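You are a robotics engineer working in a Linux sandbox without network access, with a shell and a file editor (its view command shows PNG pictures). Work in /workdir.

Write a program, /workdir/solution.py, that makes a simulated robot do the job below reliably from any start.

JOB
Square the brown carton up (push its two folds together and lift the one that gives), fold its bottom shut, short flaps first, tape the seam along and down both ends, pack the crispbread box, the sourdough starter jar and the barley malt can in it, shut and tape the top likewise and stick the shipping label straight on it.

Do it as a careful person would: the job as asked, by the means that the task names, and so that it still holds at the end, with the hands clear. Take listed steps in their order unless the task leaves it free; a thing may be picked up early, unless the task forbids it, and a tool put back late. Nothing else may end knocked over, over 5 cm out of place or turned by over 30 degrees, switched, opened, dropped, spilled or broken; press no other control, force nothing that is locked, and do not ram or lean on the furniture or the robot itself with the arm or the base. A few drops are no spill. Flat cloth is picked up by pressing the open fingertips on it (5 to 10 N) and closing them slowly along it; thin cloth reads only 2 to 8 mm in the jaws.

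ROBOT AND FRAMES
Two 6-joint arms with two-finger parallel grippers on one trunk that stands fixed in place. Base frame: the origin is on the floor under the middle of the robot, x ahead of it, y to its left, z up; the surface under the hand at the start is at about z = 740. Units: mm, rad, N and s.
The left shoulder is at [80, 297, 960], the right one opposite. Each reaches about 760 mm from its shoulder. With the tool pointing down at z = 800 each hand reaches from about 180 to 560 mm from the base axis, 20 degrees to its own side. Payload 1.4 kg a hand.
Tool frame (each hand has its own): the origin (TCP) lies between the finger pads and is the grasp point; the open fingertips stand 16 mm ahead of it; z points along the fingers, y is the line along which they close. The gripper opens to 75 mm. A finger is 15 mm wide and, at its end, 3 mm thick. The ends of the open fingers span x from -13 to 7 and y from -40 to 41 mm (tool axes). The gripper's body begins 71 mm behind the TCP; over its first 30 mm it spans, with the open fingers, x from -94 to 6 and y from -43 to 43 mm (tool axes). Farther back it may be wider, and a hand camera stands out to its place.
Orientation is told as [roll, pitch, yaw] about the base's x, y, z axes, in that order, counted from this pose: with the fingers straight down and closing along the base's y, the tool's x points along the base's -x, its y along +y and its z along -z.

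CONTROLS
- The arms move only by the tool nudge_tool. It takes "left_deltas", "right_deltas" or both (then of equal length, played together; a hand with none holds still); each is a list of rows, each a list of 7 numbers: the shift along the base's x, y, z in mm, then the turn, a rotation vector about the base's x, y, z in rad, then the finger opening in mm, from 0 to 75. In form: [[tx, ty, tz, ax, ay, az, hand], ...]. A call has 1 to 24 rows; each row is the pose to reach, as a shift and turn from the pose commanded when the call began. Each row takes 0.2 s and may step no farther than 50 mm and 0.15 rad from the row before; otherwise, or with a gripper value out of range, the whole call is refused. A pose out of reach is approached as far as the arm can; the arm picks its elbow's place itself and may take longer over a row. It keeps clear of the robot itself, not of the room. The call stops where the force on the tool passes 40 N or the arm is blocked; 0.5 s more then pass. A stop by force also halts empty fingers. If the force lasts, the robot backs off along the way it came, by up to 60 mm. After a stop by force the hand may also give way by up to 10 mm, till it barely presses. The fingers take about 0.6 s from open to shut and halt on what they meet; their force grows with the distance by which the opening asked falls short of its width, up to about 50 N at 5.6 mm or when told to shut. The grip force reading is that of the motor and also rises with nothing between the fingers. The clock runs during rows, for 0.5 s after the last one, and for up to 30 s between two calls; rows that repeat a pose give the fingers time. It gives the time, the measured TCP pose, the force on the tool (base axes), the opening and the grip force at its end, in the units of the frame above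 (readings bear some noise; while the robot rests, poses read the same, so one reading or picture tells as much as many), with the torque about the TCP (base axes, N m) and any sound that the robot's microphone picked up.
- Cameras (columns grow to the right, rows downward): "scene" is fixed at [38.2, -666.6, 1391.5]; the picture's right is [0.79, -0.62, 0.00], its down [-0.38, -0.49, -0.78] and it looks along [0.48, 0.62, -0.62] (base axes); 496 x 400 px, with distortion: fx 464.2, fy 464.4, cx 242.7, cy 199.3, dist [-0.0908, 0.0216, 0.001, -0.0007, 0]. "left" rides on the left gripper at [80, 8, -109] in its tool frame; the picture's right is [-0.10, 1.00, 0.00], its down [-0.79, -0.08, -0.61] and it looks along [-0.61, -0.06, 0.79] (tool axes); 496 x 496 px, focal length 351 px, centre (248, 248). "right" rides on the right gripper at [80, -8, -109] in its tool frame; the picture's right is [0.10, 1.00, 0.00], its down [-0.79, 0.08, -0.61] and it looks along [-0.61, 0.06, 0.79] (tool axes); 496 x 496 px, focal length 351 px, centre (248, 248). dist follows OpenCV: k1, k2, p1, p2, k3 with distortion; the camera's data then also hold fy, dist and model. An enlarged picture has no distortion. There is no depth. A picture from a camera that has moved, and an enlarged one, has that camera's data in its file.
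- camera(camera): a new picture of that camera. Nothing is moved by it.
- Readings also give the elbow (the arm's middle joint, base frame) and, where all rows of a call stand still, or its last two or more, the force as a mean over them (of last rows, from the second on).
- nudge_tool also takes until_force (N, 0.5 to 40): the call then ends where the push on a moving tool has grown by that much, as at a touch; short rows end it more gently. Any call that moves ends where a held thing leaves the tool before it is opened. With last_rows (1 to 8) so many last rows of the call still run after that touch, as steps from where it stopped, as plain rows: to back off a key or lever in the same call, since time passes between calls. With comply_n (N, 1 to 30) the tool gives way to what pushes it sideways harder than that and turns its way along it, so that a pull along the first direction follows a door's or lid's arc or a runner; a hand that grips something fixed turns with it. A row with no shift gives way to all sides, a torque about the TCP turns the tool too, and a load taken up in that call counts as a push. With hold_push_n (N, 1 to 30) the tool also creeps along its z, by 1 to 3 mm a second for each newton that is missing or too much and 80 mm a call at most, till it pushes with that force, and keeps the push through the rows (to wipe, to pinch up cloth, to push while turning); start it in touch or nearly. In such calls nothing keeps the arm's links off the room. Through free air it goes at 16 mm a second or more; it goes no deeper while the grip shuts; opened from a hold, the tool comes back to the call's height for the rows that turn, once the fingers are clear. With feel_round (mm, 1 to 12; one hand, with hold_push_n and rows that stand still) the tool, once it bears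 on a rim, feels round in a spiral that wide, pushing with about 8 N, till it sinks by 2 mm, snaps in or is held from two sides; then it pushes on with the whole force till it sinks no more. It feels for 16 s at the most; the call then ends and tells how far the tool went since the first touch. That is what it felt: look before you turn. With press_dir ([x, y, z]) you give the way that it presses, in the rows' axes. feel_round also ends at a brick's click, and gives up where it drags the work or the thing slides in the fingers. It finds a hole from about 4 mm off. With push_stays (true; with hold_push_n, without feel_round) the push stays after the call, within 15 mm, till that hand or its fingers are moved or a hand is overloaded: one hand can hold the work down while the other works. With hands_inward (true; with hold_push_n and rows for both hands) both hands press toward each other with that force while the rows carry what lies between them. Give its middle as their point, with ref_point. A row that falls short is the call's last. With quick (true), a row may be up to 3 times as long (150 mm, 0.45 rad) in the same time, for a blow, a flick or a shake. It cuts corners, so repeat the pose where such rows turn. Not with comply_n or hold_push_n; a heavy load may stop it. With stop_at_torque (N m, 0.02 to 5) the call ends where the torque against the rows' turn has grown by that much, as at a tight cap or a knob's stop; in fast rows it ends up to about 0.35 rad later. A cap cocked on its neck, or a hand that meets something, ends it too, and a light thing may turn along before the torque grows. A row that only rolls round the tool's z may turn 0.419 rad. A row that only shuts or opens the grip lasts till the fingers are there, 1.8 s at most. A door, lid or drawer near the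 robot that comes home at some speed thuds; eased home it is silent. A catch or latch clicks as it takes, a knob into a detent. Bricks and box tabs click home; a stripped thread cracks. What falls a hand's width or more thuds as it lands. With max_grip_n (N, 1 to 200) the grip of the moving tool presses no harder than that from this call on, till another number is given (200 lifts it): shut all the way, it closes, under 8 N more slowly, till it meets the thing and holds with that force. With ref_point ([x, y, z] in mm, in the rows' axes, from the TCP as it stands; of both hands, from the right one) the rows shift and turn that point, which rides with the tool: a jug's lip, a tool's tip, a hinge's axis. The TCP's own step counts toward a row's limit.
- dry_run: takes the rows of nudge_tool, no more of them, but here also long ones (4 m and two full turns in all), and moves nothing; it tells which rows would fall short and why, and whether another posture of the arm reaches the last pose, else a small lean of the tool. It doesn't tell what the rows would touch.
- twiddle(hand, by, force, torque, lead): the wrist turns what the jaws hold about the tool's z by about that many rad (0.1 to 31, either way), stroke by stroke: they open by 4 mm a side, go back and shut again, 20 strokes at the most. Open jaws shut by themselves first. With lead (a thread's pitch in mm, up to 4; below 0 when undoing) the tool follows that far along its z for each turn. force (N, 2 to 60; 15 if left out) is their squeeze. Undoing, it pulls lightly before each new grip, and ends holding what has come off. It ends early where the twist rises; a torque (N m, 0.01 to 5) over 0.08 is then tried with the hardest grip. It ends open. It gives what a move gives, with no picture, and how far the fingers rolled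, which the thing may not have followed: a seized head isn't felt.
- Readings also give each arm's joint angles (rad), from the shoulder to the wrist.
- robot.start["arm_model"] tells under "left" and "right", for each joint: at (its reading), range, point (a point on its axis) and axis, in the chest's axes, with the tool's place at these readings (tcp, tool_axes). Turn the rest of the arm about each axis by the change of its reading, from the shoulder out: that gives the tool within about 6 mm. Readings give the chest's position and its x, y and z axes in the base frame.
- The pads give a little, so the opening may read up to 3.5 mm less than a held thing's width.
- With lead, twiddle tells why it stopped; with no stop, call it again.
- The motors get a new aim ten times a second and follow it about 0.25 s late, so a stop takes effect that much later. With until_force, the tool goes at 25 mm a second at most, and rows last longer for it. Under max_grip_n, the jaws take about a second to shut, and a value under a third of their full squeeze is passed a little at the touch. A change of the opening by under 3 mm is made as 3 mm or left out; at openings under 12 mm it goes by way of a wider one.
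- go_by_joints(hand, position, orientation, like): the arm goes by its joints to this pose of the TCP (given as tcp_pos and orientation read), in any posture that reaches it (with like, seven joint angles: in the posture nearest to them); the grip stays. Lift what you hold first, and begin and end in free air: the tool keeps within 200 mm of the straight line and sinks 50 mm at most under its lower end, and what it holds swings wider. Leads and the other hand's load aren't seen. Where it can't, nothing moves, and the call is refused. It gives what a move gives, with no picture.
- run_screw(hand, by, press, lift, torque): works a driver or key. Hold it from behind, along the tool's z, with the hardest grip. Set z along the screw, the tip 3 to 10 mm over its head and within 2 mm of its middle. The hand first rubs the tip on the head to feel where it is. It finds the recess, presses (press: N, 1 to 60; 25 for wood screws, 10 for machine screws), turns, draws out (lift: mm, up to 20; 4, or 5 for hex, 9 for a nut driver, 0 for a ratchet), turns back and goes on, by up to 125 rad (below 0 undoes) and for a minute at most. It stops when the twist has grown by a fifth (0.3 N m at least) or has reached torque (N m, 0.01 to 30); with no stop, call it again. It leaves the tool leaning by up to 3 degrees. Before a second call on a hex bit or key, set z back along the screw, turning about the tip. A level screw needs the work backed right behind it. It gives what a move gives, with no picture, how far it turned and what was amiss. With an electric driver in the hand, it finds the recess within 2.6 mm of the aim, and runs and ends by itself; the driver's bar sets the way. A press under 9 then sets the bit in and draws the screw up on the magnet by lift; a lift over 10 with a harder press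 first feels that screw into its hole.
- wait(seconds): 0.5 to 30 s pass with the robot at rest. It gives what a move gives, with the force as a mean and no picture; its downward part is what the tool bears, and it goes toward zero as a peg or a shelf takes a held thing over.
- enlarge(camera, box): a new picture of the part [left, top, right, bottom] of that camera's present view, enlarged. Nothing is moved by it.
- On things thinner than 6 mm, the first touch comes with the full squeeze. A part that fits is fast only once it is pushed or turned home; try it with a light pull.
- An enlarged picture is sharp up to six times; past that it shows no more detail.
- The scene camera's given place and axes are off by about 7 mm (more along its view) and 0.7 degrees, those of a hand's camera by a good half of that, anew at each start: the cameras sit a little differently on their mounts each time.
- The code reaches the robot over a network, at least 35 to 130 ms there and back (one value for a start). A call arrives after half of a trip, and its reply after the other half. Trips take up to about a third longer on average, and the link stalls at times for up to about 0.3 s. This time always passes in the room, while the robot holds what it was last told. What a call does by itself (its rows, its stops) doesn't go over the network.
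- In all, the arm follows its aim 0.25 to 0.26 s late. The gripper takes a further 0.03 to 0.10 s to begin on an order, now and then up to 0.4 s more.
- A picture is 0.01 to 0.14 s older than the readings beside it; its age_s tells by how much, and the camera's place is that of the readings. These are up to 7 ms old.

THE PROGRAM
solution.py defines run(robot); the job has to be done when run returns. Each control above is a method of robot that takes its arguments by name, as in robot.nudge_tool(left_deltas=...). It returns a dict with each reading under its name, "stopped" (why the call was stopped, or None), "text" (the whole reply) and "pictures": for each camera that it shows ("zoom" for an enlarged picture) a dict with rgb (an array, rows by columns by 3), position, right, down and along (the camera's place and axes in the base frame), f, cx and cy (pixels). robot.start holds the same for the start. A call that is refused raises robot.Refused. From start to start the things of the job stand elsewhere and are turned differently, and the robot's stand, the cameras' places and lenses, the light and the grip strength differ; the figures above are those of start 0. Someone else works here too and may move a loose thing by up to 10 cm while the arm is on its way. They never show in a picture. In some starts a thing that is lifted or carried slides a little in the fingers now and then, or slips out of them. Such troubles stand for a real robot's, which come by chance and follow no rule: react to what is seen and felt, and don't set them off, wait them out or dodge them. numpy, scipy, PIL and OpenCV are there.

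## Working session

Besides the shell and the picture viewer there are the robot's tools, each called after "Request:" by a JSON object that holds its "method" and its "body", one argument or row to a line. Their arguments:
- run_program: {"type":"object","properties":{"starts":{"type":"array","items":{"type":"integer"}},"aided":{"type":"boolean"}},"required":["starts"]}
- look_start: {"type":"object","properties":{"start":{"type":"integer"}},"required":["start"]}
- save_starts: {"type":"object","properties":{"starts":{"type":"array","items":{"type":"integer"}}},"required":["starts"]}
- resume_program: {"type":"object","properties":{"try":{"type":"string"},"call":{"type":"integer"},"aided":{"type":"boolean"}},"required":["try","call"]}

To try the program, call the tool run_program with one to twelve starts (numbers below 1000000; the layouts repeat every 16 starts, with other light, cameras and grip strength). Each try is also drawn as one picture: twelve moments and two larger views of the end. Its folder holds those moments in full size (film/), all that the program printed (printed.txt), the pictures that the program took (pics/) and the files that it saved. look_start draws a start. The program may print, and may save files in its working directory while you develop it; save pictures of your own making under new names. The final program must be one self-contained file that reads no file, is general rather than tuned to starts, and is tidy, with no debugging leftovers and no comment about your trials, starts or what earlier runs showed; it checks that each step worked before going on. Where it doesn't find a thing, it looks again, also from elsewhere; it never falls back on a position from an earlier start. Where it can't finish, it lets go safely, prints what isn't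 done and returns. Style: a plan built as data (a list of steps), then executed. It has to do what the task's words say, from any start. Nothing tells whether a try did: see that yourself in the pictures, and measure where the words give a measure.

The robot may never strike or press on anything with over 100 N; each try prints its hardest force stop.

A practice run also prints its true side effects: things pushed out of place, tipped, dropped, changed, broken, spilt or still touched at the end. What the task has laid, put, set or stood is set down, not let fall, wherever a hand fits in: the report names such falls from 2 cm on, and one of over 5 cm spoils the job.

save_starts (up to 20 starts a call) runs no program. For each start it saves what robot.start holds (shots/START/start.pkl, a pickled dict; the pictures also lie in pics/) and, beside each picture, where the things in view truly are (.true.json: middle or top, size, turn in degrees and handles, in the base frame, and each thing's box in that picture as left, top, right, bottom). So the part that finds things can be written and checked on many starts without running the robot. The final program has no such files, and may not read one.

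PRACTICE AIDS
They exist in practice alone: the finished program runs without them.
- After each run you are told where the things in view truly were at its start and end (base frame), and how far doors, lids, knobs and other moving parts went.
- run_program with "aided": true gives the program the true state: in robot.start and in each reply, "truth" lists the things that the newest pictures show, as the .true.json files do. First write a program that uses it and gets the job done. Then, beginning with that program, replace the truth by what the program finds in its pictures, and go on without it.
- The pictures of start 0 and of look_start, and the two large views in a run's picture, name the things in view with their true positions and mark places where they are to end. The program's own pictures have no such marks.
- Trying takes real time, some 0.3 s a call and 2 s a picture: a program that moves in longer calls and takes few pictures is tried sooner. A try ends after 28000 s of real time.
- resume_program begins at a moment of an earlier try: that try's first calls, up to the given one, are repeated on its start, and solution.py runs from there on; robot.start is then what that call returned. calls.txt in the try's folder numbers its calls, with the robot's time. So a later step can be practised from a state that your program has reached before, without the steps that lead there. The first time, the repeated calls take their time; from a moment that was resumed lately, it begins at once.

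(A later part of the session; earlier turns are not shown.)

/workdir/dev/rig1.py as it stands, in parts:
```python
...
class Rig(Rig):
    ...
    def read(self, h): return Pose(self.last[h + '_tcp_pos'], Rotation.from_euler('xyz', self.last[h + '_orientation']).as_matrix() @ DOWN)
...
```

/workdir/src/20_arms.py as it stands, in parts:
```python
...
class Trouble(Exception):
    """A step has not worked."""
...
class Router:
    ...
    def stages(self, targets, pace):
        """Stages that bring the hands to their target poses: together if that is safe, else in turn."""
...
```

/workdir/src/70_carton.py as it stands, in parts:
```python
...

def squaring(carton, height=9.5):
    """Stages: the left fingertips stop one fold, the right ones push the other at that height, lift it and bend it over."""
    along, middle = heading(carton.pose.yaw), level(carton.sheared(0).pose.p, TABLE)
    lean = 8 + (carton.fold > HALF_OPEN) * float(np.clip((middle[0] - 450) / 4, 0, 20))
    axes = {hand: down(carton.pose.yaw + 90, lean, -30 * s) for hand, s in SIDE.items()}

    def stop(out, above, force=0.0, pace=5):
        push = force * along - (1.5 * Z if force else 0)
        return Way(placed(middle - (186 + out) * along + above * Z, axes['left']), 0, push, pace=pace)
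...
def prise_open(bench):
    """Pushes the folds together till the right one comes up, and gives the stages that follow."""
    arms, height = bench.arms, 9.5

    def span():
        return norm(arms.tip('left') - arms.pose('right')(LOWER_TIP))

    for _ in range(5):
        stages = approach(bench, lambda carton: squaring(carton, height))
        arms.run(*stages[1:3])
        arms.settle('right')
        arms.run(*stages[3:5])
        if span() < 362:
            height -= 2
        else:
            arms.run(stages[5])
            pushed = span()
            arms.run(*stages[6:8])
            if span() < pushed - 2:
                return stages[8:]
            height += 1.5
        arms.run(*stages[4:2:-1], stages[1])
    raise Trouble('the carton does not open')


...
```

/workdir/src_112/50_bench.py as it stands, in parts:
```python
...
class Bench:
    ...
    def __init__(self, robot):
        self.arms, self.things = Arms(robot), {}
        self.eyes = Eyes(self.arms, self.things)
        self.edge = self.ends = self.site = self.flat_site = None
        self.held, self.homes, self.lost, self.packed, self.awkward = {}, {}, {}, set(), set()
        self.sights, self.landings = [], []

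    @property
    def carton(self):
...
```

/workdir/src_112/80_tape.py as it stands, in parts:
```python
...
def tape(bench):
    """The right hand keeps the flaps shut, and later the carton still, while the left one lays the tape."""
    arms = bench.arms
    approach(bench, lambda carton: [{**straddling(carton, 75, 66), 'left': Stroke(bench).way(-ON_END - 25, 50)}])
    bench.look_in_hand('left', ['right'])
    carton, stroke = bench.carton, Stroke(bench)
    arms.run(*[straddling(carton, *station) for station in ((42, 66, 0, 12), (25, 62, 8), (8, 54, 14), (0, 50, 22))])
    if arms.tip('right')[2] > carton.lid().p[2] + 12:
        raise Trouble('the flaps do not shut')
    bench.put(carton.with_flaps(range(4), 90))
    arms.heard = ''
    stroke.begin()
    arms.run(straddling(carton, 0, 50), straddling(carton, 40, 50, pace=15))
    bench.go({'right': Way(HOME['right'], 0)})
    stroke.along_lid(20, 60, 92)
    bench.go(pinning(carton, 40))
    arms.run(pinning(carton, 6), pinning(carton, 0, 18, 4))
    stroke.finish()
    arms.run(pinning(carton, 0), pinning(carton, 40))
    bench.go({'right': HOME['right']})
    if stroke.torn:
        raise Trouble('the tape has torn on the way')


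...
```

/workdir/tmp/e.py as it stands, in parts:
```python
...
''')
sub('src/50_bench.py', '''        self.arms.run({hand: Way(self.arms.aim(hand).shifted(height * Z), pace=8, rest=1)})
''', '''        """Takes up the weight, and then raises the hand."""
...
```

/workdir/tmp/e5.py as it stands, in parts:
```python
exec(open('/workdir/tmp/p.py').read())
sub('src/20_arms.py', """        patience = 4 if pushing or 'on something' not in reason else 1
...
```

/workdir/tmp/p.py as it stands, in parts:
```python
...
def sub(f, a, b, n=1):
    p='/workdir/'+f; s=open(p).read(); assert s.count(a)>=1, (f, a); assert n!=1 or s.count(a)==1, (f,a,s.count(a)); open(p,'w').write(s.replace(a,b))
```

```bash
cd /workdir; cat > tmp/pr.py <<'E'
import re, glob
rows = []
for f in sorted(glob.glob('/workdir/runs/*/log.txt')):
    name = f.split('/')[-2]
    if int(name.split('_')[0]) < 60: continue
    t = open(f).read()
    for blk in re.findall(r'== step 3 after.*?(?=\n== |\Z)', t, re.S):
        L = re.findall(r'\[(\d+)\]  (\w) tip=\[(\S+) (\S+) (\S+)\] e=\[(\S+) (\S+) (\S+)\].*?F=\[(\S+) (\S+) (\S+)\]', blk)
        R = [list(map(float, (l[0],) + l[2:])) for l in L if l[1] == 'r']
        Lf = {float(l[0]): list(map(float, l[2:])) for l in L if l[1] == 'l'}
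        for i, r in enumerate(R[:-1]):
            if r[8] < -15 and r[3] < 775:
                n = R[i + 1]
                if n[0] in Lf and r[0] in Lf:
                    print(name, 'z %.1f ez %.1f  (before %.1f) lz %.1f span %.0f -> %.0f z %.0f' % (r[3], r[6], R[i-1][3], Lf[r[0]][2], Lf[r[0]][1] - r[2], Lf[n[0]][1] - n[2], n[3]))
E
python3 tmp/pr.py | tail -90
```

```text
083_start0 z 758.2 ez -1.2  (before 759.0) lz 740.5 span 346 -> 325 z 837
083_start1 z 758.0 ez -1.4  (before 758.7) lz 741.4 span 348 -> 324 z 839
083_start2 z 757.8 ez -1.6  (before 758.4) lz 742.9 span 348 -> 327 z 833
083_start3 z 758.8 ez -0.6  (before 759.5) lz 742.1 span 347 -> 331 z 825
085_start0 z 757.1 ez -2.3  (before 757.5) lz 740.3 span 346 -> 325 z 834
085_start5 z 757.9 ez -1.4  (before 756.8) lz 741.6 span 346 -> 320 z 839
088_start5 z 758.0 ez -1.4  (before 758.4) lz 741.3 span 346 -> 321 z 841
088_start6 z 759.0 ez -0.5  (before 759.4) lz 741.5 span 347 -> 328 z 829
090_start26 z 758.9 ez -0.4  (before 759.1) lz 742.0 span 344 -> 328 z 825
090_start28 z 759.1 ez -0.3  (before 760.3) lz 741.5 span 344 -> 327 z 828
100_start27 z 759.4 ez -0.0  (before 760.0) lz 741.7 span 344 -> 327 z 830
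100_start30 z 758.9 ez -0.6  (before 759.7) lz 740.4 span 350 -> 331 z 831
101_start16 z 759.0 ez -0.4  (before 759.6) lz 741.6 span 346 -> 319 z 845
101_start17 z 759.4 ez 0.0  (before 759.6) lz 742.3 span 346 -> 328 z 833
102_start23 z 758.2 ez -1.2  (before 758.2) lz 741.4 span 348 -> 330 z 826
102_start43 z 758.4 ez -1.1  (before 759.5) lz 740.1 span 344 -> 324 z 833
102_start44 z 758.1 ez -1.2  (before 759.3) lz 742.0 span 344 -> 327 z 828
104_start24 z 758.7 ez -0.7  (before 759.1) lz 741.8 span 345 -> 326 z 830
104_start25 z 756.9 ez -2.4  (before 757.6) lz 742.9 span 351 -> 329 z 834
104_start39 z 759.6 ez 0.2  (before 760.1) lz 740.9 span 348 -> 329 z 830
104_start61 z 758.2 ez -1.2  (before 758.5) lz 741.7 span 346 -> 328 z 829
105_start18 z 758.5 ez -0.9  (before 758.9) lz 741.1 span 349 -> 329 z 831
105_start19 z 758.6 ez -0.7  (before 759.1) lz 741.4 span 346 -> 327 z 831
105_start20 z 759.9 ez 0.5  (before 760.8) lz 741.1 span 349 -> 332 z 827
105_start22 z 758.7 ez -0.7  (before 759.0) lz 742.0 span 347 -> 330 z 825
105_start31 z 757.5 ez -1.8  (before 758.2) lz 742.5 span 347 -> 327 z 833
105_start42 z 760.0 ez 0.6  (before 760.7) lz 740.7 span 345 -> 328 z 827
105_start46 z 758.5 ez -0.9  (before 759.2) lz 742.3 span 350 -> 329 z 832
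105_start59 z 758.3 ez -1.1  (before 758.5) lz 740.2 span 344 -> 322 z 836
107_start101 z 759.5 ez 0.2  (before 759.3) lz 741.4 span 346 -> 325 z 834
107_start104 z 761.3 ez 1.8  (before 760.9) lz 741.3 span 342 -> 320 z 838
107_start105 z 758.2 ez -1.2  (before 760.2) lz 743.3 span 350 -> 330 z 832
107_start106 z 759.2 ez -0.2  (before 759.8) lz 741.4 span 345 -> 327 z 830
107_start108 z 759.2 ez -0.2  (before 760.1) lz 741.3 span 343 -> 328 z 824
107_start109 z 759.3 ez -0.1  (before 759.8) lz 742.5 span 346 -> 330 z 826
107_start110 z 759.4 ez -0.1  (before 759.5) lz 742.2 span 350 -> 331 z 830
107_start111 z 758.6 ez -0.7  (before 759.3) lz 740.8 span 347 -> 329 z 831
107_start97 z 757.8 ez -1.6  (before 758.7) lz 741.4 span 346 -> 327 z 830
107_start98 z 758.1 ez -1.3  (before 758.6) lz 740.4 span 347 -> 328 z 832
112_start112 z 757.3 ez -2.1  (before 758.0) lz 741.4 span 347 -> 322 z 840
112_start113 z 757.3 ez -2.0  (before 757.9) lz 740.6 span 348 -> 333 z 823
112_start114 z 758.2 ez -1.1  (before 758.8) lz 740.3 span 347 -> 329 z 831
112_start115 z 759.9 ez 0.5  (before 760.6) lz 741.5 span 346 -> 329 z 827
112_start116 z 758.7 ez -0.6  (before 759.6) lz 741.1 span 348 -> 330 z 829
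112_start117 z 760.7 ez 1.2  (before 761.1) lz 741.2 span 346 -> 325 z 835
112_start118 z 759.3 ez -0.1  (before 759.7) lz 741.9 span 346 -> 328 z 829
112_start119 z 758.5 ez -0.7  (before 758.9) lz 741.0 span 348 -> 331 z 825
112_start124 z 758.7 ez -0.7  (before 760.4) lz 741.2 span 343 -> 327 z 826
112_start125 z 758.0 ez -1.5  (before 758.8) lz 741.9 span 346 -> 328 z 828
121_start119 z 759.5 ez 0.2  (before 759.9) lz 740.1 span 348 -> 331 z 826
121_start120 z 761.4 ez 1.9  (before 762.3) lz 741.1 span 344 -> 180 z 851
121_start120 z 760.5 ez 1.0  (before 760.5) lz 741.3 span 344 -> 180 z 850
121_start120 z 759.9 ez 0.5  (before 760.7) lz 741.4 span 344 -> 327 z 830
121_start121 z 758.1 ez -1.2  (before 759.1) lz 742.8 span 351 -> 329 z 836
121_start122 z 755.6 ez -3.7  (before 756.2) lz 741.1 span 345 -> 340 z 812
121_start122 z 758.6 ez -2.3  (before 759.2) lz 741.0 span 345 -> 329 z 823
121_start123 z 757.4 ez -1.9  (before 757.7) lz 741.1 span 344 -> 324 z 835
121_start126 z 760.0 ez 0.5  (before 760.5) lz 742.4 span 351 -> 332 z 830
121_start127 z 758.8 ez -0.5  (before 759.9) lz 740.9 span 347 -> 328 z 831
121_start129 z 757.8 ez -1.5  (before 758.0) lz 741.8 span 348 -> 330 z 829
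121_start130 z 757.7 ez -1.6  (before 758.7) lz 741.8 span 348 -> 328 z 832
121_start135 z 759.4 ez -0.0  (before 758.7) lz 742.6 span 348 -> 332 z 826
```

```bash
cd /workdir; python3 - <<'E'
exec(open('/workdir/tmp/p.py').read())
sub('src/70_carton.py', "def squaring(carton, height=9.5):", "def squaring(carton, height=0.0):")
sub('src/70_carton.py', """    arms, height = bench.arms, 9.5

""", """    arms = bench.arms

""")
sub('src/70_carton.py', "squaring(carton, height))", "squaring(carton, bench.prise_height))")
sub('src/70_carton.py', "            height -= 2\n", "            bench.prise_height -= 2\n")
sub('src/70_carton.py', """            if span() < pushed - 2:
                return stages[8:]
            height += 1.5
""", """            if span() < pushed - 80:
                bench.prise_height -= 1.5
                raise Trouble('the fold has slipped under the fingers')
            if span() < pushed - 2:
                return stages[8:]
            bench.prise_height += 1.5
""")
sub('src/50_bench.py', """        self.sights, self.landings = [], []
""", """        self.sights, self.landings = [], []
        self.prise_height = 9.5
""")
E
awk '/== step 17 /,/== step 18 /' runs/121_start123/log.txt | cut -c1-260; cat src/80_tape.py
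```

```text
== step 17 after call 415 clock 774.8 real 1229 fetch the tape gun for the top
[417]  r tip=[394.9 -70.5 937.6] e=[0.3 -0.2 -0.3] eR=[-0.1 -0.4 0.0] F=[5.9 2.9 1.2] gap=60.1
[420] see tape gun [744.1 -264.9 769.0] yaw -0.4 | err [3.1 1.1 0.0] yaw 0.0 tilt 0 m=0.72 moved 1
[421]  r tip=[640.4 -284.9 762.4] e=[-0.3 -2.3 1.7] eR=[-0.0 -0.4 -0.3] F=[-7.7 -0.3 2.1] gap=60.1
[422]  r tip=[643.1 -282.6 762.4] e=[2.4 -0.1 1.8] eR=[0.0 -0.0 -0.0] F=[-6.1 0.1 0.1] gap=60.1
[423]  r tip=[639.3 -281.6 758.5] e=[-1.2 1.0 -2.1] eR=[-0.1 0.5 0.0] F=[7.4 0.0 -2.0] gap=60.1
[424]  r tip=[639.6 -281.4 758.7] e=[-1.0 1.1 -1.9] eR=[-0.0 0.3 0.0] F=[8.4 -0.6 -0.9] gap=21.7
  [427] >> stopped in row 1 (right hand): the arm was blocked; the commanded pose is now the measured one
  [429] >> stopped in row 1 (right hand): the arm was blocked; the commanded pose is now the measured one
  [431] >> stopped in row 1 (right hand): the arm was blocked; the commanded pose is now the measured one
  [433] >> stopped in row 1 (right hand): the arm was blocked; the commanded pose is now the measured one
[435]  r tip=[641.4 -282.0 761.7] e=[0.7 0.5 0.0] eR=[-0.0 -0.2 0.2] F=[6.3 0.2 -6.1] gap=21.7
[436]  r tip=[653.0 -281.8 851.6] e=[11.8 0.7 15.2] eR=[0.0 -3.3 -0.1] F=[-0.5 -0.5 -5.9] gap=21.7
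   fits [np.float64(0.79), np.float64(0.81), np.float64(0.44), 0, np.float64(0.44), np.float64(0.79)]
[438] in right tape gun [752.7 -264.3 861.6] yaw -0.4 | err [4.7 0.7 1.6] yaw 0.0 tilt 1 my tilt 0.2 grip at [-111.8 -18.3 1.0] change [7.5 -0.0 2.9] [-0.0 3.5 -0.0] m=0.81 doubt [1.5 1.3 0.2] gap 21.7
[443]  l tip=[238.4 324.3 948.8] e=[-0.1 0.3 0.2] eR=[0.1 -0.0 0.0] F=[-1.8 0.0 0.1] gap=60.1
   fits [np.float64(0.89), np.float64(0.91), np.float64(0.89), np.float64(0.4), np.float64(0.59), np.float64(0.89)]
[448] in right tape gun [488.3 -142.4 1069.4] yaw -0.9 | err [2.3 1.6 -1.6] yaw -2.0 tilt 89 my tilt 89.7 grip at [-116.9 -18.3 -0.4] change [-6.0 -0.0 0.6] [0.0 -0.9 -0.0] m=0.91 doubt [1.7 1.2 0.3] gap 21.7
[449]  l tip=[439.2 -156.5 1087.0] e=[-1.3 1.5 -4.0] eR=[0.5 0.7 0.1] F=[-4.3 4.9 -1.1] gap=60.1
[450]  l tip=[442.1 -159.0 1091.7] e=[1.6 -0.9 0.6] eR=[0.1 -0.2 0.1] F=[-4.9 4.6 -1.1] gap=60.1
[451]  l tip=[442.0 -159.2 1091.6] e=[1.5 -1.1 0.5] eR=[0.1 -0.3 0.1] F=[-4.7 5.4 0.4] gap=21.7
[454]  l tip=[442.3 -158.4 1089.8] e=[1.8 -0.4 -1.3] eR=[0.2 -0.1 0.0] F=[-0.9 0.1 -1.1] gap=21.7
[454]  r tip=[400.9 -129.0 1129.4] e=[-1.8 1.1 2.0] eR=[0.6 -0.1 0.1] F=[2.6 -1.7 0.5] gap=21.7
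[455]  r tip=[401.3 -130.1 1128.7] e=[-1.4 0.1 1.3] eR=[0.5 0.0 0.0] F=[0.6 -0.3 0.7] gap=59.8
[456]  r tip=[374.7 -186.6 1158.7] e=[2.4 -1.1 0.7] eR=[-0.2 -0.5 -0.5] F=[-2.4 4.0 -3.9] gap=59.8
== step 18 after call 456 clock 835.4 real 1331 tape the top


# ---------------------------------------------------------------- the tape gun

GUN_GRIP = {'right': Pose((-115, HANDLE_Y, 3), tool_axes(vec(sin(35), 0, -cos(35)), -X)),
            'left': Pose((-50, HANDLE_Y, 0), tool_axes(vec(sin(10), 0, cos(10)), X))}
HANDOVER = placed(vec(420, -140, 1110), turn(Y, 45) @ turn(X, 90), vec(-75, HANDLE_Y, 0))


def hand_over(bench, giver):
    """The other hand takes the gun by its handle from the opposite side."""
    arms, taker = bench.arms, OTHER[giver]
    bench.go({giver: HANDOVER * bench.held[giver].pose.inv()}, pace=25)
    bench.go({taker: Way(backed_off(HANDOVER * GUN_GRIP[taker], 70), 60)})
    gun = bench.look_in_hand(giver, HANDS)
    crowding = 68 - abs(gun.pose.inv().p[0] - GUN_GRIP[taker].p[0])
    shift = np.clip(crowding, 0, 3 if taker == 'left' else 22) * SIDE[taker] * X
    grip = arms.pose(giver) * gun.pose * GUN_GRIP[taker].shifted(shift)
    arms.run({taker: Way(backed_off(grip, 35), pace=15)}, {taker: Way(grip, pace=10, rest=1)})
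    arms.settle(taker)
    arms.grip([taker], 0, GUN.width)
    taken = bench.grips(taker, GUN)
    if taken:
        bench.hold(taker, gun, arms.pose(taker).inv() * arms.pose(giver) * gun.pose)
        bench.release(giver)
        arms.slacken(taker)
        arms.run({hand: Way(arms.aim(hand)) for hand in HANDS})
    arms.grip(bench.free, 60)
    arms.run({hand: Way(backed_off(arms.aim(hand), 70), pace=15) for hand in bench.free})
    if not taken:
        raise Trouble('the fingers have missed the tape gun')


def pick_gun(bench):
    bench.go({'left': HOME['left']})
    take(bench, 'right', bench.things[GUN.name], GUN_GRIP['right'], 60)
    bench.lift('right', 75)
    bench.look_in_hand('right', ['right'])


def put_gun_back(bench):
    def astray(leeway):
        shift, angle = bench.things[GUN.name].pose.gap_to(home)
        return max(shift, 100 * angle) > leeway

    if 'left' in bench.held:
        hand_over(bench, 'left')
        bench.go({'left': HOME['left']})
    home = bench.homes[GUN.name]
    for leeway in (25, 32):
        if not bench.held and astray(leeway):
            pick_gun(bench)
        if bench.held:
            bench.go({'right': home.shifted(45 * Z) * bench.held['right'].pose.inv()}, pace=25)
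            bench.arms.run({'right': Way(home.shifted(22 * Z) * bench.look_in_hand('right', ['right']).pose.inv(), pace=8)})
            set_down(bench, 'right', home, 60)
            bench.look(bench.things[GUN.name], ['right'])
    if astray(42):
        raise Trouble('the tape gun is not back in its place')


def fetch_gun(bench):
    """The right hand picks the gun up and gives it to the left one, once the carton stands ready."""
    if 'right' in bench.held or not at_site(bench):
        put_gun_back(bench)
        bring_round(bench)
    if not bench.held:
        pick_gun(bench)
        hand_over(bench, 'right')


# The roller's middle is that far from the lid's middle when it is on an end wall, and that high when it is on the lid.
ON_END, ON_LID, TAIL = LONG / 2 + CARD + 12, 12.0, 46.0
GUN_TILT = ((-100, -20, 60, 100, ON_END, ON_END + 45), (-84, -96, -115, -127, -135, -122))


class Stroke:
    """Runs the gun's roller up the far end, along the seam and down the near end, in the lid's axes.

    The arm gives so much that a hard-pressed roller would shoot round the edges, so it eases off there.
    """

    def __init__(self, bench):
        self.arms, self.lid, self.gun = bench.arms, bench.carton.lid(), bench.held['left'].pose
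        self.torn = False

    def way(self, along, height, forward=0.0, downward=0.0, pace=8):
        R = self.lid.R @ turn(Y, -np.interp(along, *GUN_TILT)) @ turn(X, -90)
        return Way(placed(self.lid((along, 0, height)), R, ROLLER) * self.gun.inv(), None,
                   self.lid.R @ vec(forward, 0, -downward), self.gun(ROLLER), pace)

    def roll(self, *stations):
        """Takes the roller through the stations and tells how far along and how high it then is."""
        self.arms.run(*[{'left': self.way(*station)} for station in stations])
        return self.lid.inv()((self.arms.pose('left') * self.gun)(ROLLER))[::2]

    def begin(self):
        along, _ = self.roll((-ON_END - 14, -TAIL, 0, 0, 15), (-ON_END - 3, -TAIL, 0, 0, 4), (-ON_END, -TAIL, 5.5))
        if abs(along + ON_END) > 20:
            raise Trouble('the roller does not find the far end')
        self.lid = self.lid * Pose((along + ON_END) * X)
        self.roll((-ON_END, -10, 5.5), (-ON_END - 2, -8), (-ON_END - 2, 8), (12 - ON_END, ON_LID + 9), (-101, ON_LID + 4, 0, 0, 4))
        if 'rip' not in self.arms.heard:
            raise Trouble('the tape does not take on the far end')
        if self.roll((-101, ON_LID, 0, 7), (-85, ON_LID, 0.8, 7))[0] < -105:
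            raise Trouble('the roller does not come onto the lid')
        self.along_lid(-60, -28)

    def along_lid(self, *stations):
        along, height = self.roll(*[(along, ON_LID, 0.8, 7) for along in stations])
        if abs(along - stations[-1]) > 25 or abs(height - ON_LID) > 20:
            raise Trouble('the roller does not run along the lid')

    def finish(self):
        self.roll((103, ON_LID, 0.8, 5.5))
        for beyond in range(3, 25, 3):
            along, height = self.roll((ON_END + beyond, -14, 0, 0, 4))
            if along > ON_END:
                break
        else:
            raise Trouble('the roller does not come over the near edge')
        self.roll((ON_END + 4, min(height, -17), 0, 0, 4), (ON_END, min(height, -17), -5.5), (ON_END, -TAIL, -5.5))
        self.torn = 'snap' in self.arms.heard
        self.roll((ON_END + 15, -TAIL), (ON_END + 40, 0, 0, 0, 15), (ON_END + 45, 75, 0, 0, 15))


def straddling(carton, height, gap, force=0.0, pace=5):
    """The Way that has the right hand's open fingertips on both long flaps."""
    lid = carton.lid()
    return {'right': Way(placed(lid((66, 0, height + 2)), down(lid.yaw + 180, 40)), gap, -force * Z, pace=pace)}


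def pinning(carton, height, force=0.0, pace=10):
    """The Way that has the right hand's closed fingertips on the lid, beside the tape."""
    lid = carton.lid()
    return {'right': Way(placed(lid((-5, 58, height + 2)), down(lid.yaw + 158, 20, 40)), 0, -force * Z, pace=pace)}


def tape(bench):
    """The right hand keeps the flaps shut, and later the carton still, while the left one lays the tape."""
    arms = bench.arms
    approach(bench, lambda carton: [{**straddling(carton, 75, 66), 'left': Stroke(bench).way(-ON_END - 25, 50)}])
    bench.look_in_hand('left', ['right'])
    carton, stroke = bench.carton, Stroke(bench)
    arms.run(*[straddling(carton, *station) for station in ((42, 66, 0, 12), (25, 62, 8), (8, 54, 14), (0, 50, 22))])
    if arms.tip('right')[2] > carton.lid().p[2] + 12:
        raise Trouble('the flaps do not shut')
    bench.put(carton.with_flaps(range(4), 90))
    arms.heard = ''
    stroke.begin()
    arms.run(straddling(carton, 0, 50), straddling(carton, 40, 50, pace=15))
    bench.go({'right': Way(HOME['right'], 0)})
    stroke.along_lid(20, 60, 92)
    bench.go(pinning(carton, 40))
    arms.run(pinning(carton, 6), pinning(carton, 0, 18, 4))
    stroke.finish()
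    arms.run(pinning(carton, 0), pinning(carton, 40))
    bench.go({'right': HOME['right']})
    if stroke.torn:
        raise Trouble('the tape has torn on the way')


def check_tape(bench):
    """The flaps stay shut, and tape shows along the seam and down the near end, wherever these are in view."""
    carton = bench.inspect()

    def shades(view, strip):
        spots = [[(along, across, height) for across in (-12, -6, 6, 12)] for along, height in strip]
        return bench.eyes.shade([view], carton.lid()(spots), 'orange').mean(1)

    seam = np.fmax.reduce([shades(view, [(along, 1) for along in range(-90, 91, 10)]) for view in bench.sights])
    end = np.array([shades(view, [(LONG / 2 + CARD, -drop) for drop in (15, 25, 35)]) for view in bench.sights[-2:]])
    if carton.upper_flaps.min() < 80 or np.sum(seam < 0.5) > 2 or np.all(end < 0.4):
        raise Trouble('the seam is not taped from end to end')
```

```bash
cd /workdir; sed -n 422,438p runs/121_start123/calls.txt | cut -c1-200; cat src/60_goods.py; cat dev/tail.py | head -150
```

```text
422 786.6 s nudge_tool
423 787.7 s nudge_tool
424 789.4 s nudge_tool
425 790.2 s nudge_tool
426 791.1 s nudge_tool
427 792.4 s nudge_tool
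428 793.5 s nudge_tool
429 794.9 s nudge_tool
430 796.0 s nudge_tool
431 797.3 s nudge_tool
432 798.4 s nudge_tool
433 799.7 s nudge_tool
434 800.8 s nudge_tool
435 801.6 s nudge_tool
436 802.9 s nudge_tool
437 803.1 s camera
438 803.2 s enlarge


# ---------------------------------------------------------------- taking and setting down

HOVER = 45.0
# Nearer to the robot than this, a leaning hand has no room to take a thing.
NEAREST = 280.0


def backed_off(pose, distance=HOVER):
    return pose.shifted(-distance * pose.R[:, 2])


def hand_for(thing):
    return 'left' if thing.pose.p[1] > 0 else 'right'


def grips_on(thing, leans):
    """Tool poses, in the thing's axes, that take it by its top."""
    yaws, shifts = (range(0, 360, 20), (0,)) if thing.round_one else ((0, 180), (0, -22))
    return [Pose(shift * heading(yaw) + (thing.high[2] - 20) * Z, down(yaw, lean))
            for lean in leans for yaw in yaws for shift in shifts]


def grip_ease(bench, hand, thing, grip):
    pose = thing.pose * grip
    return bench.ease([{hand: Way(pose, 75)}, {hand: Way(backed_off(pose), 75)}], without=[thing.name])


def take(bench, hand, thing, grip, gap=75.0):
    """Closes the hand on a thing, after a last look from just above it. Where someone has moved it, it has a new home."""
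    arms, expected = bench.arms, thing.pose
    for _ in range(4):
        bench.go({hand: Way(backed_off(thing.pose * grip), gap)})
        seen = bench.look(thing, [hand])
        moved, thing = (seen.pose * grip).gap_to(backed_off(arms.aim(hand), -HOVER)), seen
        if moved[0] < 12 and moved[1] < 0.15:
            break
    else:
        raise Trouble(f'the {thing.name} does not stay put')
    if grip_ease(bench, hand, thing, grip) < -8 and thing.name != GUN.name:
        raise Trouble(f'there is no room for the fingers at the {thing.name}')
    pose = thing.pose * grip
    arms.run({hand: Way(backed_off(pose, HOVER - 12), pace=12)}, {hand: Way(pose, pace=10, rest=1)})
    arms.settle(hand)
    arms.grip([hand], 0, thing.width, thing.squeeze)
    if not bench.grips(hand, thing):
        raise Trouble(f'the fingers have missed the {thing.name}')
    if thing.name != GUN.name or thing.pose.gap_to(expected)[0] > 20:
        bench.homes[thing.name] = thing.pose
    bench.hold(hand, thing, arms.pose(hand).inv() * thing.pose)


def set_down(bench, hand, pose, gap=75.0, away=None):
    """Lowers what the hand holds from just above that pose, opens the fingers and draws them away."""
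    arms, thing = bench.arms, bench.held[hand]
    tool = pose * thing.pose.inv()
    arms.run({hand: Way(tool.shifted(9 * Z), pace=8)},
             {hand: Way(tool, force=-(1.5 + thing.weight) * Z, at=thing.pose.p, pace=4, rest=2)})
    if arms.tip(hand)[2] > arms.aim(hand)(TIP)[2] + 25:
        raise Trouble(f'the {thing.name} does not go down')
    bench.check_grip(hand)
    bench.release(hand, pose)
    arms.run({hand: Way(tool, gap)})
    arms.grip([hand], gap)
    arms.run({hand: Way(backed_off(tool, HOVER + 10) if away is None else tool.shifted(away), pace=12)})


def carry_to(bench, hand, pose):
    """Sets what the hand holds down at that pose on the table."""
    thing = bench.held[hand]
    bench.go({hand: pose.shifted(22 * Z) * thing.pose.inv()}, pace=25)
    set_down(bench, hand, pose)
    bench.look((thing.kind.moved(pose) if pose.R[2, 2] > 0.9 else thing.moved(pose)), [hand])


def move_aside(bench, thing, spot):
    """Stands a good upright on that spot."""
    hand = hand_for(thing)
    yaws = range(0, 360, 40) if thing.round_one or not thing.upright else bearing(spot - FOOT[hand]) + vec(0, 180)
    goals = [lying(*level(spot, TABLE - thing.low[2]), yaw) for yaw in yaws]
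    grips = grips_on(thing, (5, 20) if thing.upright else (42, 52, 62))
    grips = sorted(grips, key=lambda grip: -min(25.0, grip_ease(bench, hand, thing, grip)))[:8]
    grip, goal = max(itertools.product(grips, goals), key=lambda pair: min(
        grip_ease(bench, hand, thing, pair[0]), grip_ease(bench, hand, thing.moved(pair[1]), pair[0]), 25.0)
        - 3 * pair[1].gap_to(thing.pose)[1])
    take(bench, hand, thing, grip)
    bench.lift(hand, 22)
    carry_to(bench, hand, goal)


def clear_place(bench):
    """Chooses where to square the carton up, and moves the goods out of the way of that work."""
    def rehearsal(site):
        stages, carton, track = [], bench.carton, [bench.carton]
        while not lies_ready(carton, site):
            moves, cartons = flat_shift(bench.arms, carton, site)
            stages, carton, track = stages + moves, cartons[-1], track + cartons
        return stages + squaring(carton), track

    def merit(site):
        stages, track = rehearsal(site)
        rim = np.vstack([carton.footprint() for carton in track[3:]] + [level(site, TABLE + 5)])
        free = [off_block(rim, 0, *bench.things[name].block()) for name in (GUN.name, FEEDER.name)]
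        free.append(bench.ease(stages, without=['carton'] + [good.name for good in GOODS]) + 10)
        return min(*free, 20.0) - 0.02 * abs(site[1] + 30) - 0.06 * abs(site[0] - bench.site[0])

    bench.flat_site = max((bench.site + (x, y, 0) for x in (0, -25, -50) for y in range(-110, 51, 20)
                           if x == 0 or bench.site[0] + x >= bench.edge + 120), key=merit)
    stages, track = rehearsal(bench.flat_site)
    stages.append({'right': Way(bench.homes[GUN.name] * GUN_GRIP['right'], 50)})
    balls = np.vstack([np.column_stack([way.pose(on_tool[:, :3]), on_tool[:, 3]]) for stage in stages
                       for hand, way in stage.items() for on_tool in [hand_balls(hand, 40)]])
    swept = [carton.block() for carton in track] + [block(Pose(bench.site), (-200, -220, 0), (200, 260, 200))]

    def freedom(thing, spots):
        others = [other.block() for name, other in bench.things.items() if name not in (thing.name, 'carton')]
        middles, radii = spots[:, None] + thing.balls[:, :3] @ thing.pose.R.T, thing.balls[:, 3]
        return np.min([off_balls(middles, radii, balls[:, :3], balls[:, 3])]
                      + [off_block(middles, radii, *part) for part in swept], 0), \
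            np.min([off_block(middles, radii, *part) for part in others], 0)

    for good in sorted(GOODS, key=lambda good: -abs(bench.things[good.name].pose.p[1])):
        thing = bench.things[good.name]
        hand, now = hand_for(thing), freedom(thing, thing.pose.p[None])[0][0]
        if now > 15:
            continue
        spots = np.array([(x, y, thing.pose.p[2]) for x in np.arange(max(bench.edge + thing.high[0] + 15, NEAREST), 540, 10)
                          for y in np.arange(bench.ends[0] + 25, bench.ends[1] - 20, 10) if y * SIDE[hand] > 0])
        work, neighbours = freedom(thing.moved(Pose(thing.pose.p)), spots)
        merits = np.minimum(np.minimum(work, 45), neighbours - 5) - 0.03 * np.linalg.norm(spots - thing.pose.p, axis=1)
        if work[np.argmax(merits)] > now + 10:
            move_aside(bench, thing, spots[np.argmax(merits)])


# ================================================================ DEV ONLY
import pickle, sys, time, glob, os, traceback
np.set_printoptions(precision=1, suppress=True, linewidth=170)
sys.modules.setdefault(__name__, sys.modules.get(__name__) or type(sys)(__name__))
class Dev:
    trace = False; least = (9,); n = 0; truth = {}; seen = set(); log = []; t0 = time.time(); arms = None
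def f1(v): return '[' + ' '.join('%.1f' % x for x in np.ravel(v)) + ']'
def note(r):
    Dev.seen = set()
    for t in r.get('truth') or []:
        k = t['name'].replace('brown carton ', ''); Dev.truth[k] = t; Dev.seen.add(k)
_call = Arms.call
def call(self, control, **kw):
    Dev.arms = self
    r = _call(self, control, **kw); Dev.n += 1; note(r)
    if Dev.trace and control == 'nudge_tool':
        T = true_carton(); tips = [T[0].inv()(self.tip(h)) for h in HANDS] if T else []
        print(f'[{Dev.n}]', ' '.join(f'{h[0]} {f1(self.tip(h))} Fy {self.force(h)[1]:.1f}' for h in HANDS), '| on', *map(f1, tips), 'fold %.0f' % T[1] if T else '', 'ex%s ey%s' % tuple((100 * T[0].R[:, k]).round().astype(int) for k in (0, 1)) if T else '')
    for l in r['text'].split('\n'):
        if control not in ('camera', 'enlarge') and l.strip() and not l.startswith(('clock', 'left_', 'right_', 'chest', 'right joints allow', 'left joints allow', 'truth', 'stops so')): print(f'  [{Dev.n}] >>', l[:170])
    return r
Arms.call = call
_rows = Arms.rows_for
def rows_for(self, steps):
    for h in HANDS:
        rooms = [self.joints(h, s[h].pose) for s in steps if h in s]
        if rooms: q, r = min(rooms, key=lambda a: a[1]); Dev.least = min(Dev.least, (r, h[0], int(np.argmin(np.minimum(q - JOINT_RANGE[:, 0], JOINT_RANGE[:, 1] - q))) + 1 if np.min(np.minimum(q - JOINT_RANGE[:, 0], JOINT_RANGE[:, 1] - q)) < r + 1e-6 else 0))
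        if rooms and min(r for _, r in rooms) < 0.0: q, r = min(rooms, key=lambda a: a[1]); print(f'  !! {h} room {r:.2f} q', ' '.join('%.2f' % x for x in q))
    return _rows(self, steps)
Arms.rows_for = rows_for
class Pick(pickle.Pickler):
    def reducer_override(self, o):
        return NotImplemented
    def persistent_id(self, o):
        if isinstance(o, type) and o.__name__ in globals() and globals()[o.__name__] is o and o.__module__ == __name__: return o.__name__
        if Dev.arms is not None and o is Dev.arms.robot: return 'ROBOT'
class Unpick(pickle.Unpickler):
    def persistent_load(self, k): return Dev.robot if k == 'ROBOT' else globals()[k]
def dump(o, path):
    with open(path, 'wb') as f: Pick(f).dump(o)
def undump(path):
    return Unpick(open(path, 'rb')).load()
def view_state(self):
    d = dict(self.__dict__); d['maps'] = {}; d['rgb'] = np.round(self.rgb - 4).clip(0, 255).astype(np.uint8); return d
def view_set(self, d):
    self.__dict__.update(d); self.rgb = self.rgb.astype(np.float32) + 4
View.__getstate__ = view_state; View.__setstate__ = view_set
def show(tag='', hands=HANDS):
    a = Dev.arms
    for h in hands:
        m = a.pose(h); g = a.aim(h)
        print(f"[{Dev.n}] {tag} {h[0]} tip={f1(m(TIP))} e={f1(m.p - g.p)} eR={f1(np.degrees(rotvec(m.R @ g.R.T)))} F={f1(a.force(h))} gap={a.opening(h)}")
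def true_carton():
    t = Dev.truth; k = [k for k in ('back wall', 'left wall', 'right wall') if k in Dev.seen]
    if not k: return None
    ey = -unit(t[k[0]]['axis']); ex = None
    for f, sg in (('back bottom flap', 1), ('front bottom flap', -1), ('back top flap', -1), ('front top flap', 1)):
        if f in Dev.seen: ex = sg * unit(t[f]['axis'])
    if ex is None: return None
    ex = unit(ex - ey * (ex @ ey)); R = np.column_stack([ex, ey, np.cross(ex, ey)])
    a = t[k[0]]['now'] if k[0] != 'back wall' else 180 - t[k[0]]['now']
    off = {'back wall': vec(75 * cos(a), 0, 75 * sin(a) + 1.75), 'left wall': vec(-110 - 1.75 * sin(a), 0, 1.75 * cos(a)), 'right wall': vec(110 + 1.75 * sin(a), 0, -1.75 * cos(a))}[k[0]]
    return Pose(vec(*t[k[0]]['centre']) - R @ off, R), a
def box(tag=''):
    t = Dev.truth; T = true_carton()
    s = ' '.join(f"{''.join(w[0] for w in k.split())}={t[k]['now']:.0f}{'' if k in Dev.seen else '?'}" for k in sorted(t) if 'now' in t[k] and 'flap' in k and abs(t[k]['now']) > 3)
    print(f"[{Dev.n}] {tag} true", (f"{f1(T[0].p)} ex{(T[0].R[:,0]*100).round().astype(int)} ey{(T[0].R[:,1]*100).round().astype(int)} yaw {T[0].yaw:.1f} fold {T[1]:.0f}" if T else '-'), s)
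def true_of(name):
    for k, t in Dev.truth.items():
        if name in k and 'goal' not in k and 'centre' in t: return f"{t['centre']} y{t.get('yaw')} t{t.get('tilt')}{'' if k in Dev.seen else '(old)'}"
def draw(thing, views, errors):
    out = []
    for v in views:
        im = np.ascontiguousarray((v.rgb - 4).clip(0, 255).astype(np.uint8)); e = v.eye(errors)
        for th in (thing if isinstance(thing, list) else [thing]):
            o = Outline(v, e, th.parts(), 4.0)
            for p in o.uv:
                if 0 <= p[0] < im.shape[1] and 0 <= p[1] < im.shape[0]: cv2.circle(im, (int(p[0]), int(p[1])), 1, (0, 255, 0), -1)
        s = 496 / max(im.shape[:2]); im = cv2.resize(im, None, fx=s, fy=s); c = np.zeros((496, 496, 3), np.uint8); c[:im.shape[0], :im.shape[1]] = im[:496, :496]; out.append(c)
    return out
def sheet(ims, path='/workdir/tmp/a.png', cols=4, scale=1.0):
    cols = min(cols, len(ims)); ims = ims + [0 * ims[0]] * (-len(ims) % cols)
    W = np.vstack([np.hstack(ims[i:i + cols]) for i in range(0, len(ims), cols)])
    cv2.imwrite(path, cv2.resize(W, None, fx=scale, fy=scale, interpolation=cv2.INTER_AREA)[:, :, ::-1])
def begin(robot):
    sys.stdout = open('log.txt', 'w', buffering=1); Dev.robot = robot; Dev.t0 = time.time(); note(robot.start)
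Dev.split = False; Dev.sheets = True; Dev.mock = False
def truth_line(th):
    if th.name == 'carton':
        T = true_carton(); s = f"carton {f1(th.pose.p)} yaw {th.pose.yaw:.1f} fold {th.fold:.0f} flaps {th.flaps.round().astype(int).tolist()}"
        if T: s += f" | err {f1(th.pose.p - T[0].p)} {np.degrees(th.pose.gap_to(T[0])[1]):.1f}deg fold {T[1]:.0f} " + ' '.join(f"{''.join(w[0] for w in k.split()[:2])}={t['now']:.0f}{'' if k in Dev.seen else '?'}" for k, t in sorted(Dev.truth.items()) if 'now' in t and 'flap' in k and abs(t['now']) > 3)
        return s
    k = {'tape gun': 'red tape gun', 'label feeder': 'shipping label'}.get(th.name, th.name); t = Dev.truth.get(k)
    return f"{th.name} {f1(th.pose.p)} yaw {th.pose.yaw:.1f}" + (f" | err {f1(th.pose.p - t['centre'])} yaw {t.get('yaw')} tilt {t.get('tilt')}{'' if k in Dev.seen else ' (old)'}" if t else '')
_measure = Bench.measure
def measure(self, thing, views, *a, **k):
    r = _measure(self, thing, views, *a, **k)
    print(f'[{Dev.n}] see', (truth_line(r) + f' m={r.match:.2f} moved {r.pose.gap_to(thing.pose)[0]:.0f}') if r else f'{thing.name} NOT FOUND; expected ' + truth_line(thing))
    if thing.name == 'carton' and self.packed and Dev.truth and self.carton.upper_flaps.max() < 20 and not Dev.mock: goods(self)
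    if Dev.sheets: sheet(draw(r or thing, views, self.arms.errors), f'see{Dev.n:03d}.jpg', scale=0.8)
    for h, th in self.held.items():
        if th.name in Dev.seen: print('   held', truth_line(th.moved(self.arms.pose(h) * th.pose)), 'my tilt %.0f' % np.degrees(np.arccos((self.arms.pose(h) * th.pose).R[2, 2])))
    return r
Bench.measure = measure
_find = Bench.find
def find(self, thing, views):
    r = _find(self, thing, views)
    if not Dev.mock and (r is None or r.match < 0.6):
        print(f'[{Dev.n}] find', thing.name, r and 'm=%.2f' % r.match); self.arms.reply = {a: b for a, b in self.arms.reply.items() if a != 'pictures'}
        dump((self, thing, views), f'find{Dev.n:03d}_{thing.name.split()[-1]}.pkl')
    return r
Bench.find = find
_lih = Bench.look_in_hand
def look_in_hand(self, hand, cameras):
    before = self.held[hand].pose; fit = self.eyes.fit; got = []
    def spy(thing, views, *a, **k): r = fit(thing, views, *a, **k); got.append((r, thing, views)); return r
    self.eyes.fit = spy
    try: r = _lih(self, hand, cameras)
    finally: del self.eyes.fit
    w = r.moved(self.arms.pose(hand) * r.pose); ms = [round(g[0].match, 2) if g[0] else 0 for g in got]; got = got[int(np.argmax(ms))]; print('   fits', ms)
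    print(f'[{Dev.n}] in {hand}', truth_line(w), 'my tilt %.1f' % np.degrees(np.arccos(w.pose.R[2, 2])), 'grip at', f1(r.pose.inv().p), 'change', f1(r.pose.p - before.p), f1(np.degrees(rotvec(r.pose.R @ before.R.T))), 'm=%.2f doubt %s' % (got[0].match, f1(got[0].doubt)) if got[0] else 'NOT FOUND', 'gap', self.arms.opening(hand))
    if Dev.sheets: sheet(draw(w, got[2], self.arms.errors), f'see{Dev.n:03d}.jpg', scale=0.8)
    return r
Bench.look_in_hand = look_in_hand
_run = Arms.run
def run_stages(self, *stages, **k):
    contact = any(norm(w.force) > 0 for s in stages for w in s.values())
    if Dev.split and contact and len(stages) > 1:
        for s in stages: _run(self, s, **k); show('', list(s)); box(true_of('tape gun') if 'left' in s and self.load['left'].weight > 4 else '')
    else:
        try: _run(self, *stages, **k)
        finally:
            if not Dev.mock and (contact or Dev.split or len(stages) < 4): show('', [h for h in HANDS if any(h in s for s in stages)])
Arms.run = run_stages
def refresh(bench):
    for proto in (GUN, FEEDER, *GOODS):
        for th in [*bench.things.values(), *bench.held.values()]:
            if th.name == proto.name and np.allclose(th.high, proto.high) and th.period == proto.period: th.__dict__.update(proto.__dict__, pose=th.pose)
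    if not hasattr(bench, 'landings'): bench.landings = []
    if not hasattr(bench, 'awkward'): bench.awkward = set()
    bench.eyes.things = bench.things; bench.lost = {}
    if not hasattr(bench.arms, 'most_grip'): bench.arms.most_grip = dict.fromkeys(HANDS, 200)
    if not hasattr(bench, 'homes'):
        bench.homes = {GUN.name: bench.gun_home}; bench.lost = set(); bench.packed = set(bench.packed); bench.sights = []; bench.landing = None
def dev_plan(robot, resume=None, stop=99, plan=None, first=None):
    """resume=(run, pickle name); first = plan index to begin at"""
    begin(robot); plan = list(plan or PLAN); first = first or 0
    if resume:
```

```bash
cd /workdir; for d in src_*; do echo $d; grep -h -A6 "def lift" $d/*.py; done; grep -n "\.lift(" src/*.py; awk '/== step 7 /,/== step 8 /' runs/121_start123/log.txt | cut -c1-200 | head -14; grep -c "arm was blocked; the" runs/1[012]*/log.txt | grep -v ":0"
```

```text
src_083
    def lift(self, hand, height):
        self.arms.run({hand: Way(self.arms.aim(hand).shifted(height * Z), pace=8, rest=1)})

    def blocks(self, without=()):
        """The table, what stands beside and behind it, and the things on it."""
        if self.ends is None:
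            room = (((150, -900, 0), (1200, 900, 830)), ((0, 450, 0), (1200, 900, 2000)),
src_088
    def lift(self, hand, height):
        self.arms.run({hand: Way(self.arms.aim(hand).shifted(height * Z), pace=8, rest=1)})

    def blocks(self, without=()):
        """The table, what stands beside and behind it, and the things on it."""
        if self.ends is None:
            room = (((150, -900, 0), (1200, 900, 830)), ((0, 450, 0), (1200, 900, 2000)),
src_101
    def lift(self, hand, height):
        """Takes up the weight, and then raises the hand briskly: a loaded arm that creeps would count as blocked."""
        pose = self.arms.aim(hand)
        for rise in (1, height):
            self.arms.run({hand: Way(pose.shifted(rise * Z), pace=height / 3)})

    def blocks(self, without=()):
src_105
    def lift(self, hand, height):
        """Takes up the weight, and then raises the hand briskly: a loaded arm that creeps would count as blocked."""
        pose = self.arms.aim(hand)
        for rise in (1, height):
            self.arms.run({hand: Way(pose.shifted(rise * Z), pace=height / 3)})

    def blocks(self, without=()):
src_106
    def lift(self, hand, height):
        """Takes up the weight, and then raises the hand briskly: a loaded arm that creeps would count as blocked."""
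        pose = self.arms.aim(hand)
        for rise in (1, height):
            self.arms.run({hand: Way(pose.shifted(rise * Z), pace=height / 3)})

    def blocks(self, without=()):
src_112
    def lift(self, hand, height):
        """Takes up the weight, and then raises the hand briskly: a loaded arm that creeps would count as blocked."""
        pose = self.arms.aim(hand)
        for rise in (1, height):
            self.arms.run({hand: Way(pose.shifted(rise * Z), pace=height / 3)})

    def blocks(self, without=()):
src/60_goods.py:88:    bench.lift(hand, 22)
src/80_tape.py:37:    bench.lift('right', 75)
src/85_pack.py:76:    bench.lift(hand, 30)
== step 7 after call 172 clock 310.1 real 477 fetch the tape gun for the bottom
[174]  r tip=[428.9 -84.4 1009.9] e=[-1.8 -1.2 -1.0] eR=[-0.5 0.3 0.1] F=[5.2 1.3 1.2] gap=60.1
[177] see tape gun [741.4 -267.7 769.0] yaw -0.3 | err [2.4 0.3 0.0] yaw 0.0 tilt 0 m=0.74 moved 2
[178]  r tip=[637.7 -283.9 761.0] e=[-0.2 1.5 0.3] eR=[0.0 -0.1 -0.0] F=[-6.0 0.0 1.2] gap=60.1
[179]  r tip=[639.1 -284.1 762.0] e=[1.1 1.3 1.3] eR=[-0.1 -0.3 0.1] F=[-9.5 0.8 2.2] gap=21.7
[182]  r tip=[639.5 -284.5 763.2] e=[1.5 0.9 1.6] eR=[-0.1 -0.3 0.3] F=[-6.1 0.1 -4.5] gap=21.7
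[183]  r tip=[648.7 -284.2 849.1] e=[10.2 1.1 12.9] eR=[-0.1 -2.9 0.4] F=[-0.2 0.5 -6.0] gap=21.7
   fits [np.float64(0.69), np.float64(0.67), np.float64(0.51), 0, np.float64(0.47), np.float64(0.68)]
[185] in right tape gun [744.9 -265.8 854.1] yaw 0.1 | err [2.9 1.2 2.1] yaw 0.0 tilt 1 my tilt 0.1 grip at [-108.4 -18.3 5.8] change [8.5 0.0 1.8] [0.0 2.6 -0.0] m=0.69 doubt [1.4 1.4 0.2] gap 21.7
[188]  l tip=[233.5 323.5 949.5] e=[-5.0 -0.7 0.4] eR=[-0.1 0.9 -0.3] F=[2.3 -2.1 1.7] gap=60.1
   fits [np.float64(0.8), np.float64(0.82), np.float64(0.81), np.float64(0.37), np.float64(0.62), np.float64(0.81)]
[193] in right tape gun [491.8 -137.8 1063.8] yaw -0.1 | err [5.8 4.2 -4.2] yaw -2.0 tilt 89 my tilt 89.9 grip at [-118.1 -18.3 7.4] change [-7.5 0.0 6.2] [0.0 -0.7 0.0] m=0.82 doubt [2.0 1.2 0.3] gap
[194]  l tip=[442.5 -152.1 1082.9] e=[-0.9 1.9 -3.3] eR=[0.4 0.5 0.1] F=[-3.7 5.7 -1.1] gap=60.1
[195]  l tip=[444.3 -153.6 1086.5] e=[0.9 0.4 0.1] eR=[0.1 0.3 0.1] F=[-4.2 4.4 -1.1] gap=60.1
runs/100_start27/log.txt:1
runs/107_start109/log.txt:9
runs/109_start109/log.txt:4
runs/110_start109/log.txt:10
runs/111_start109/log.txt:5
runs/121_start123/log.txt:4
```

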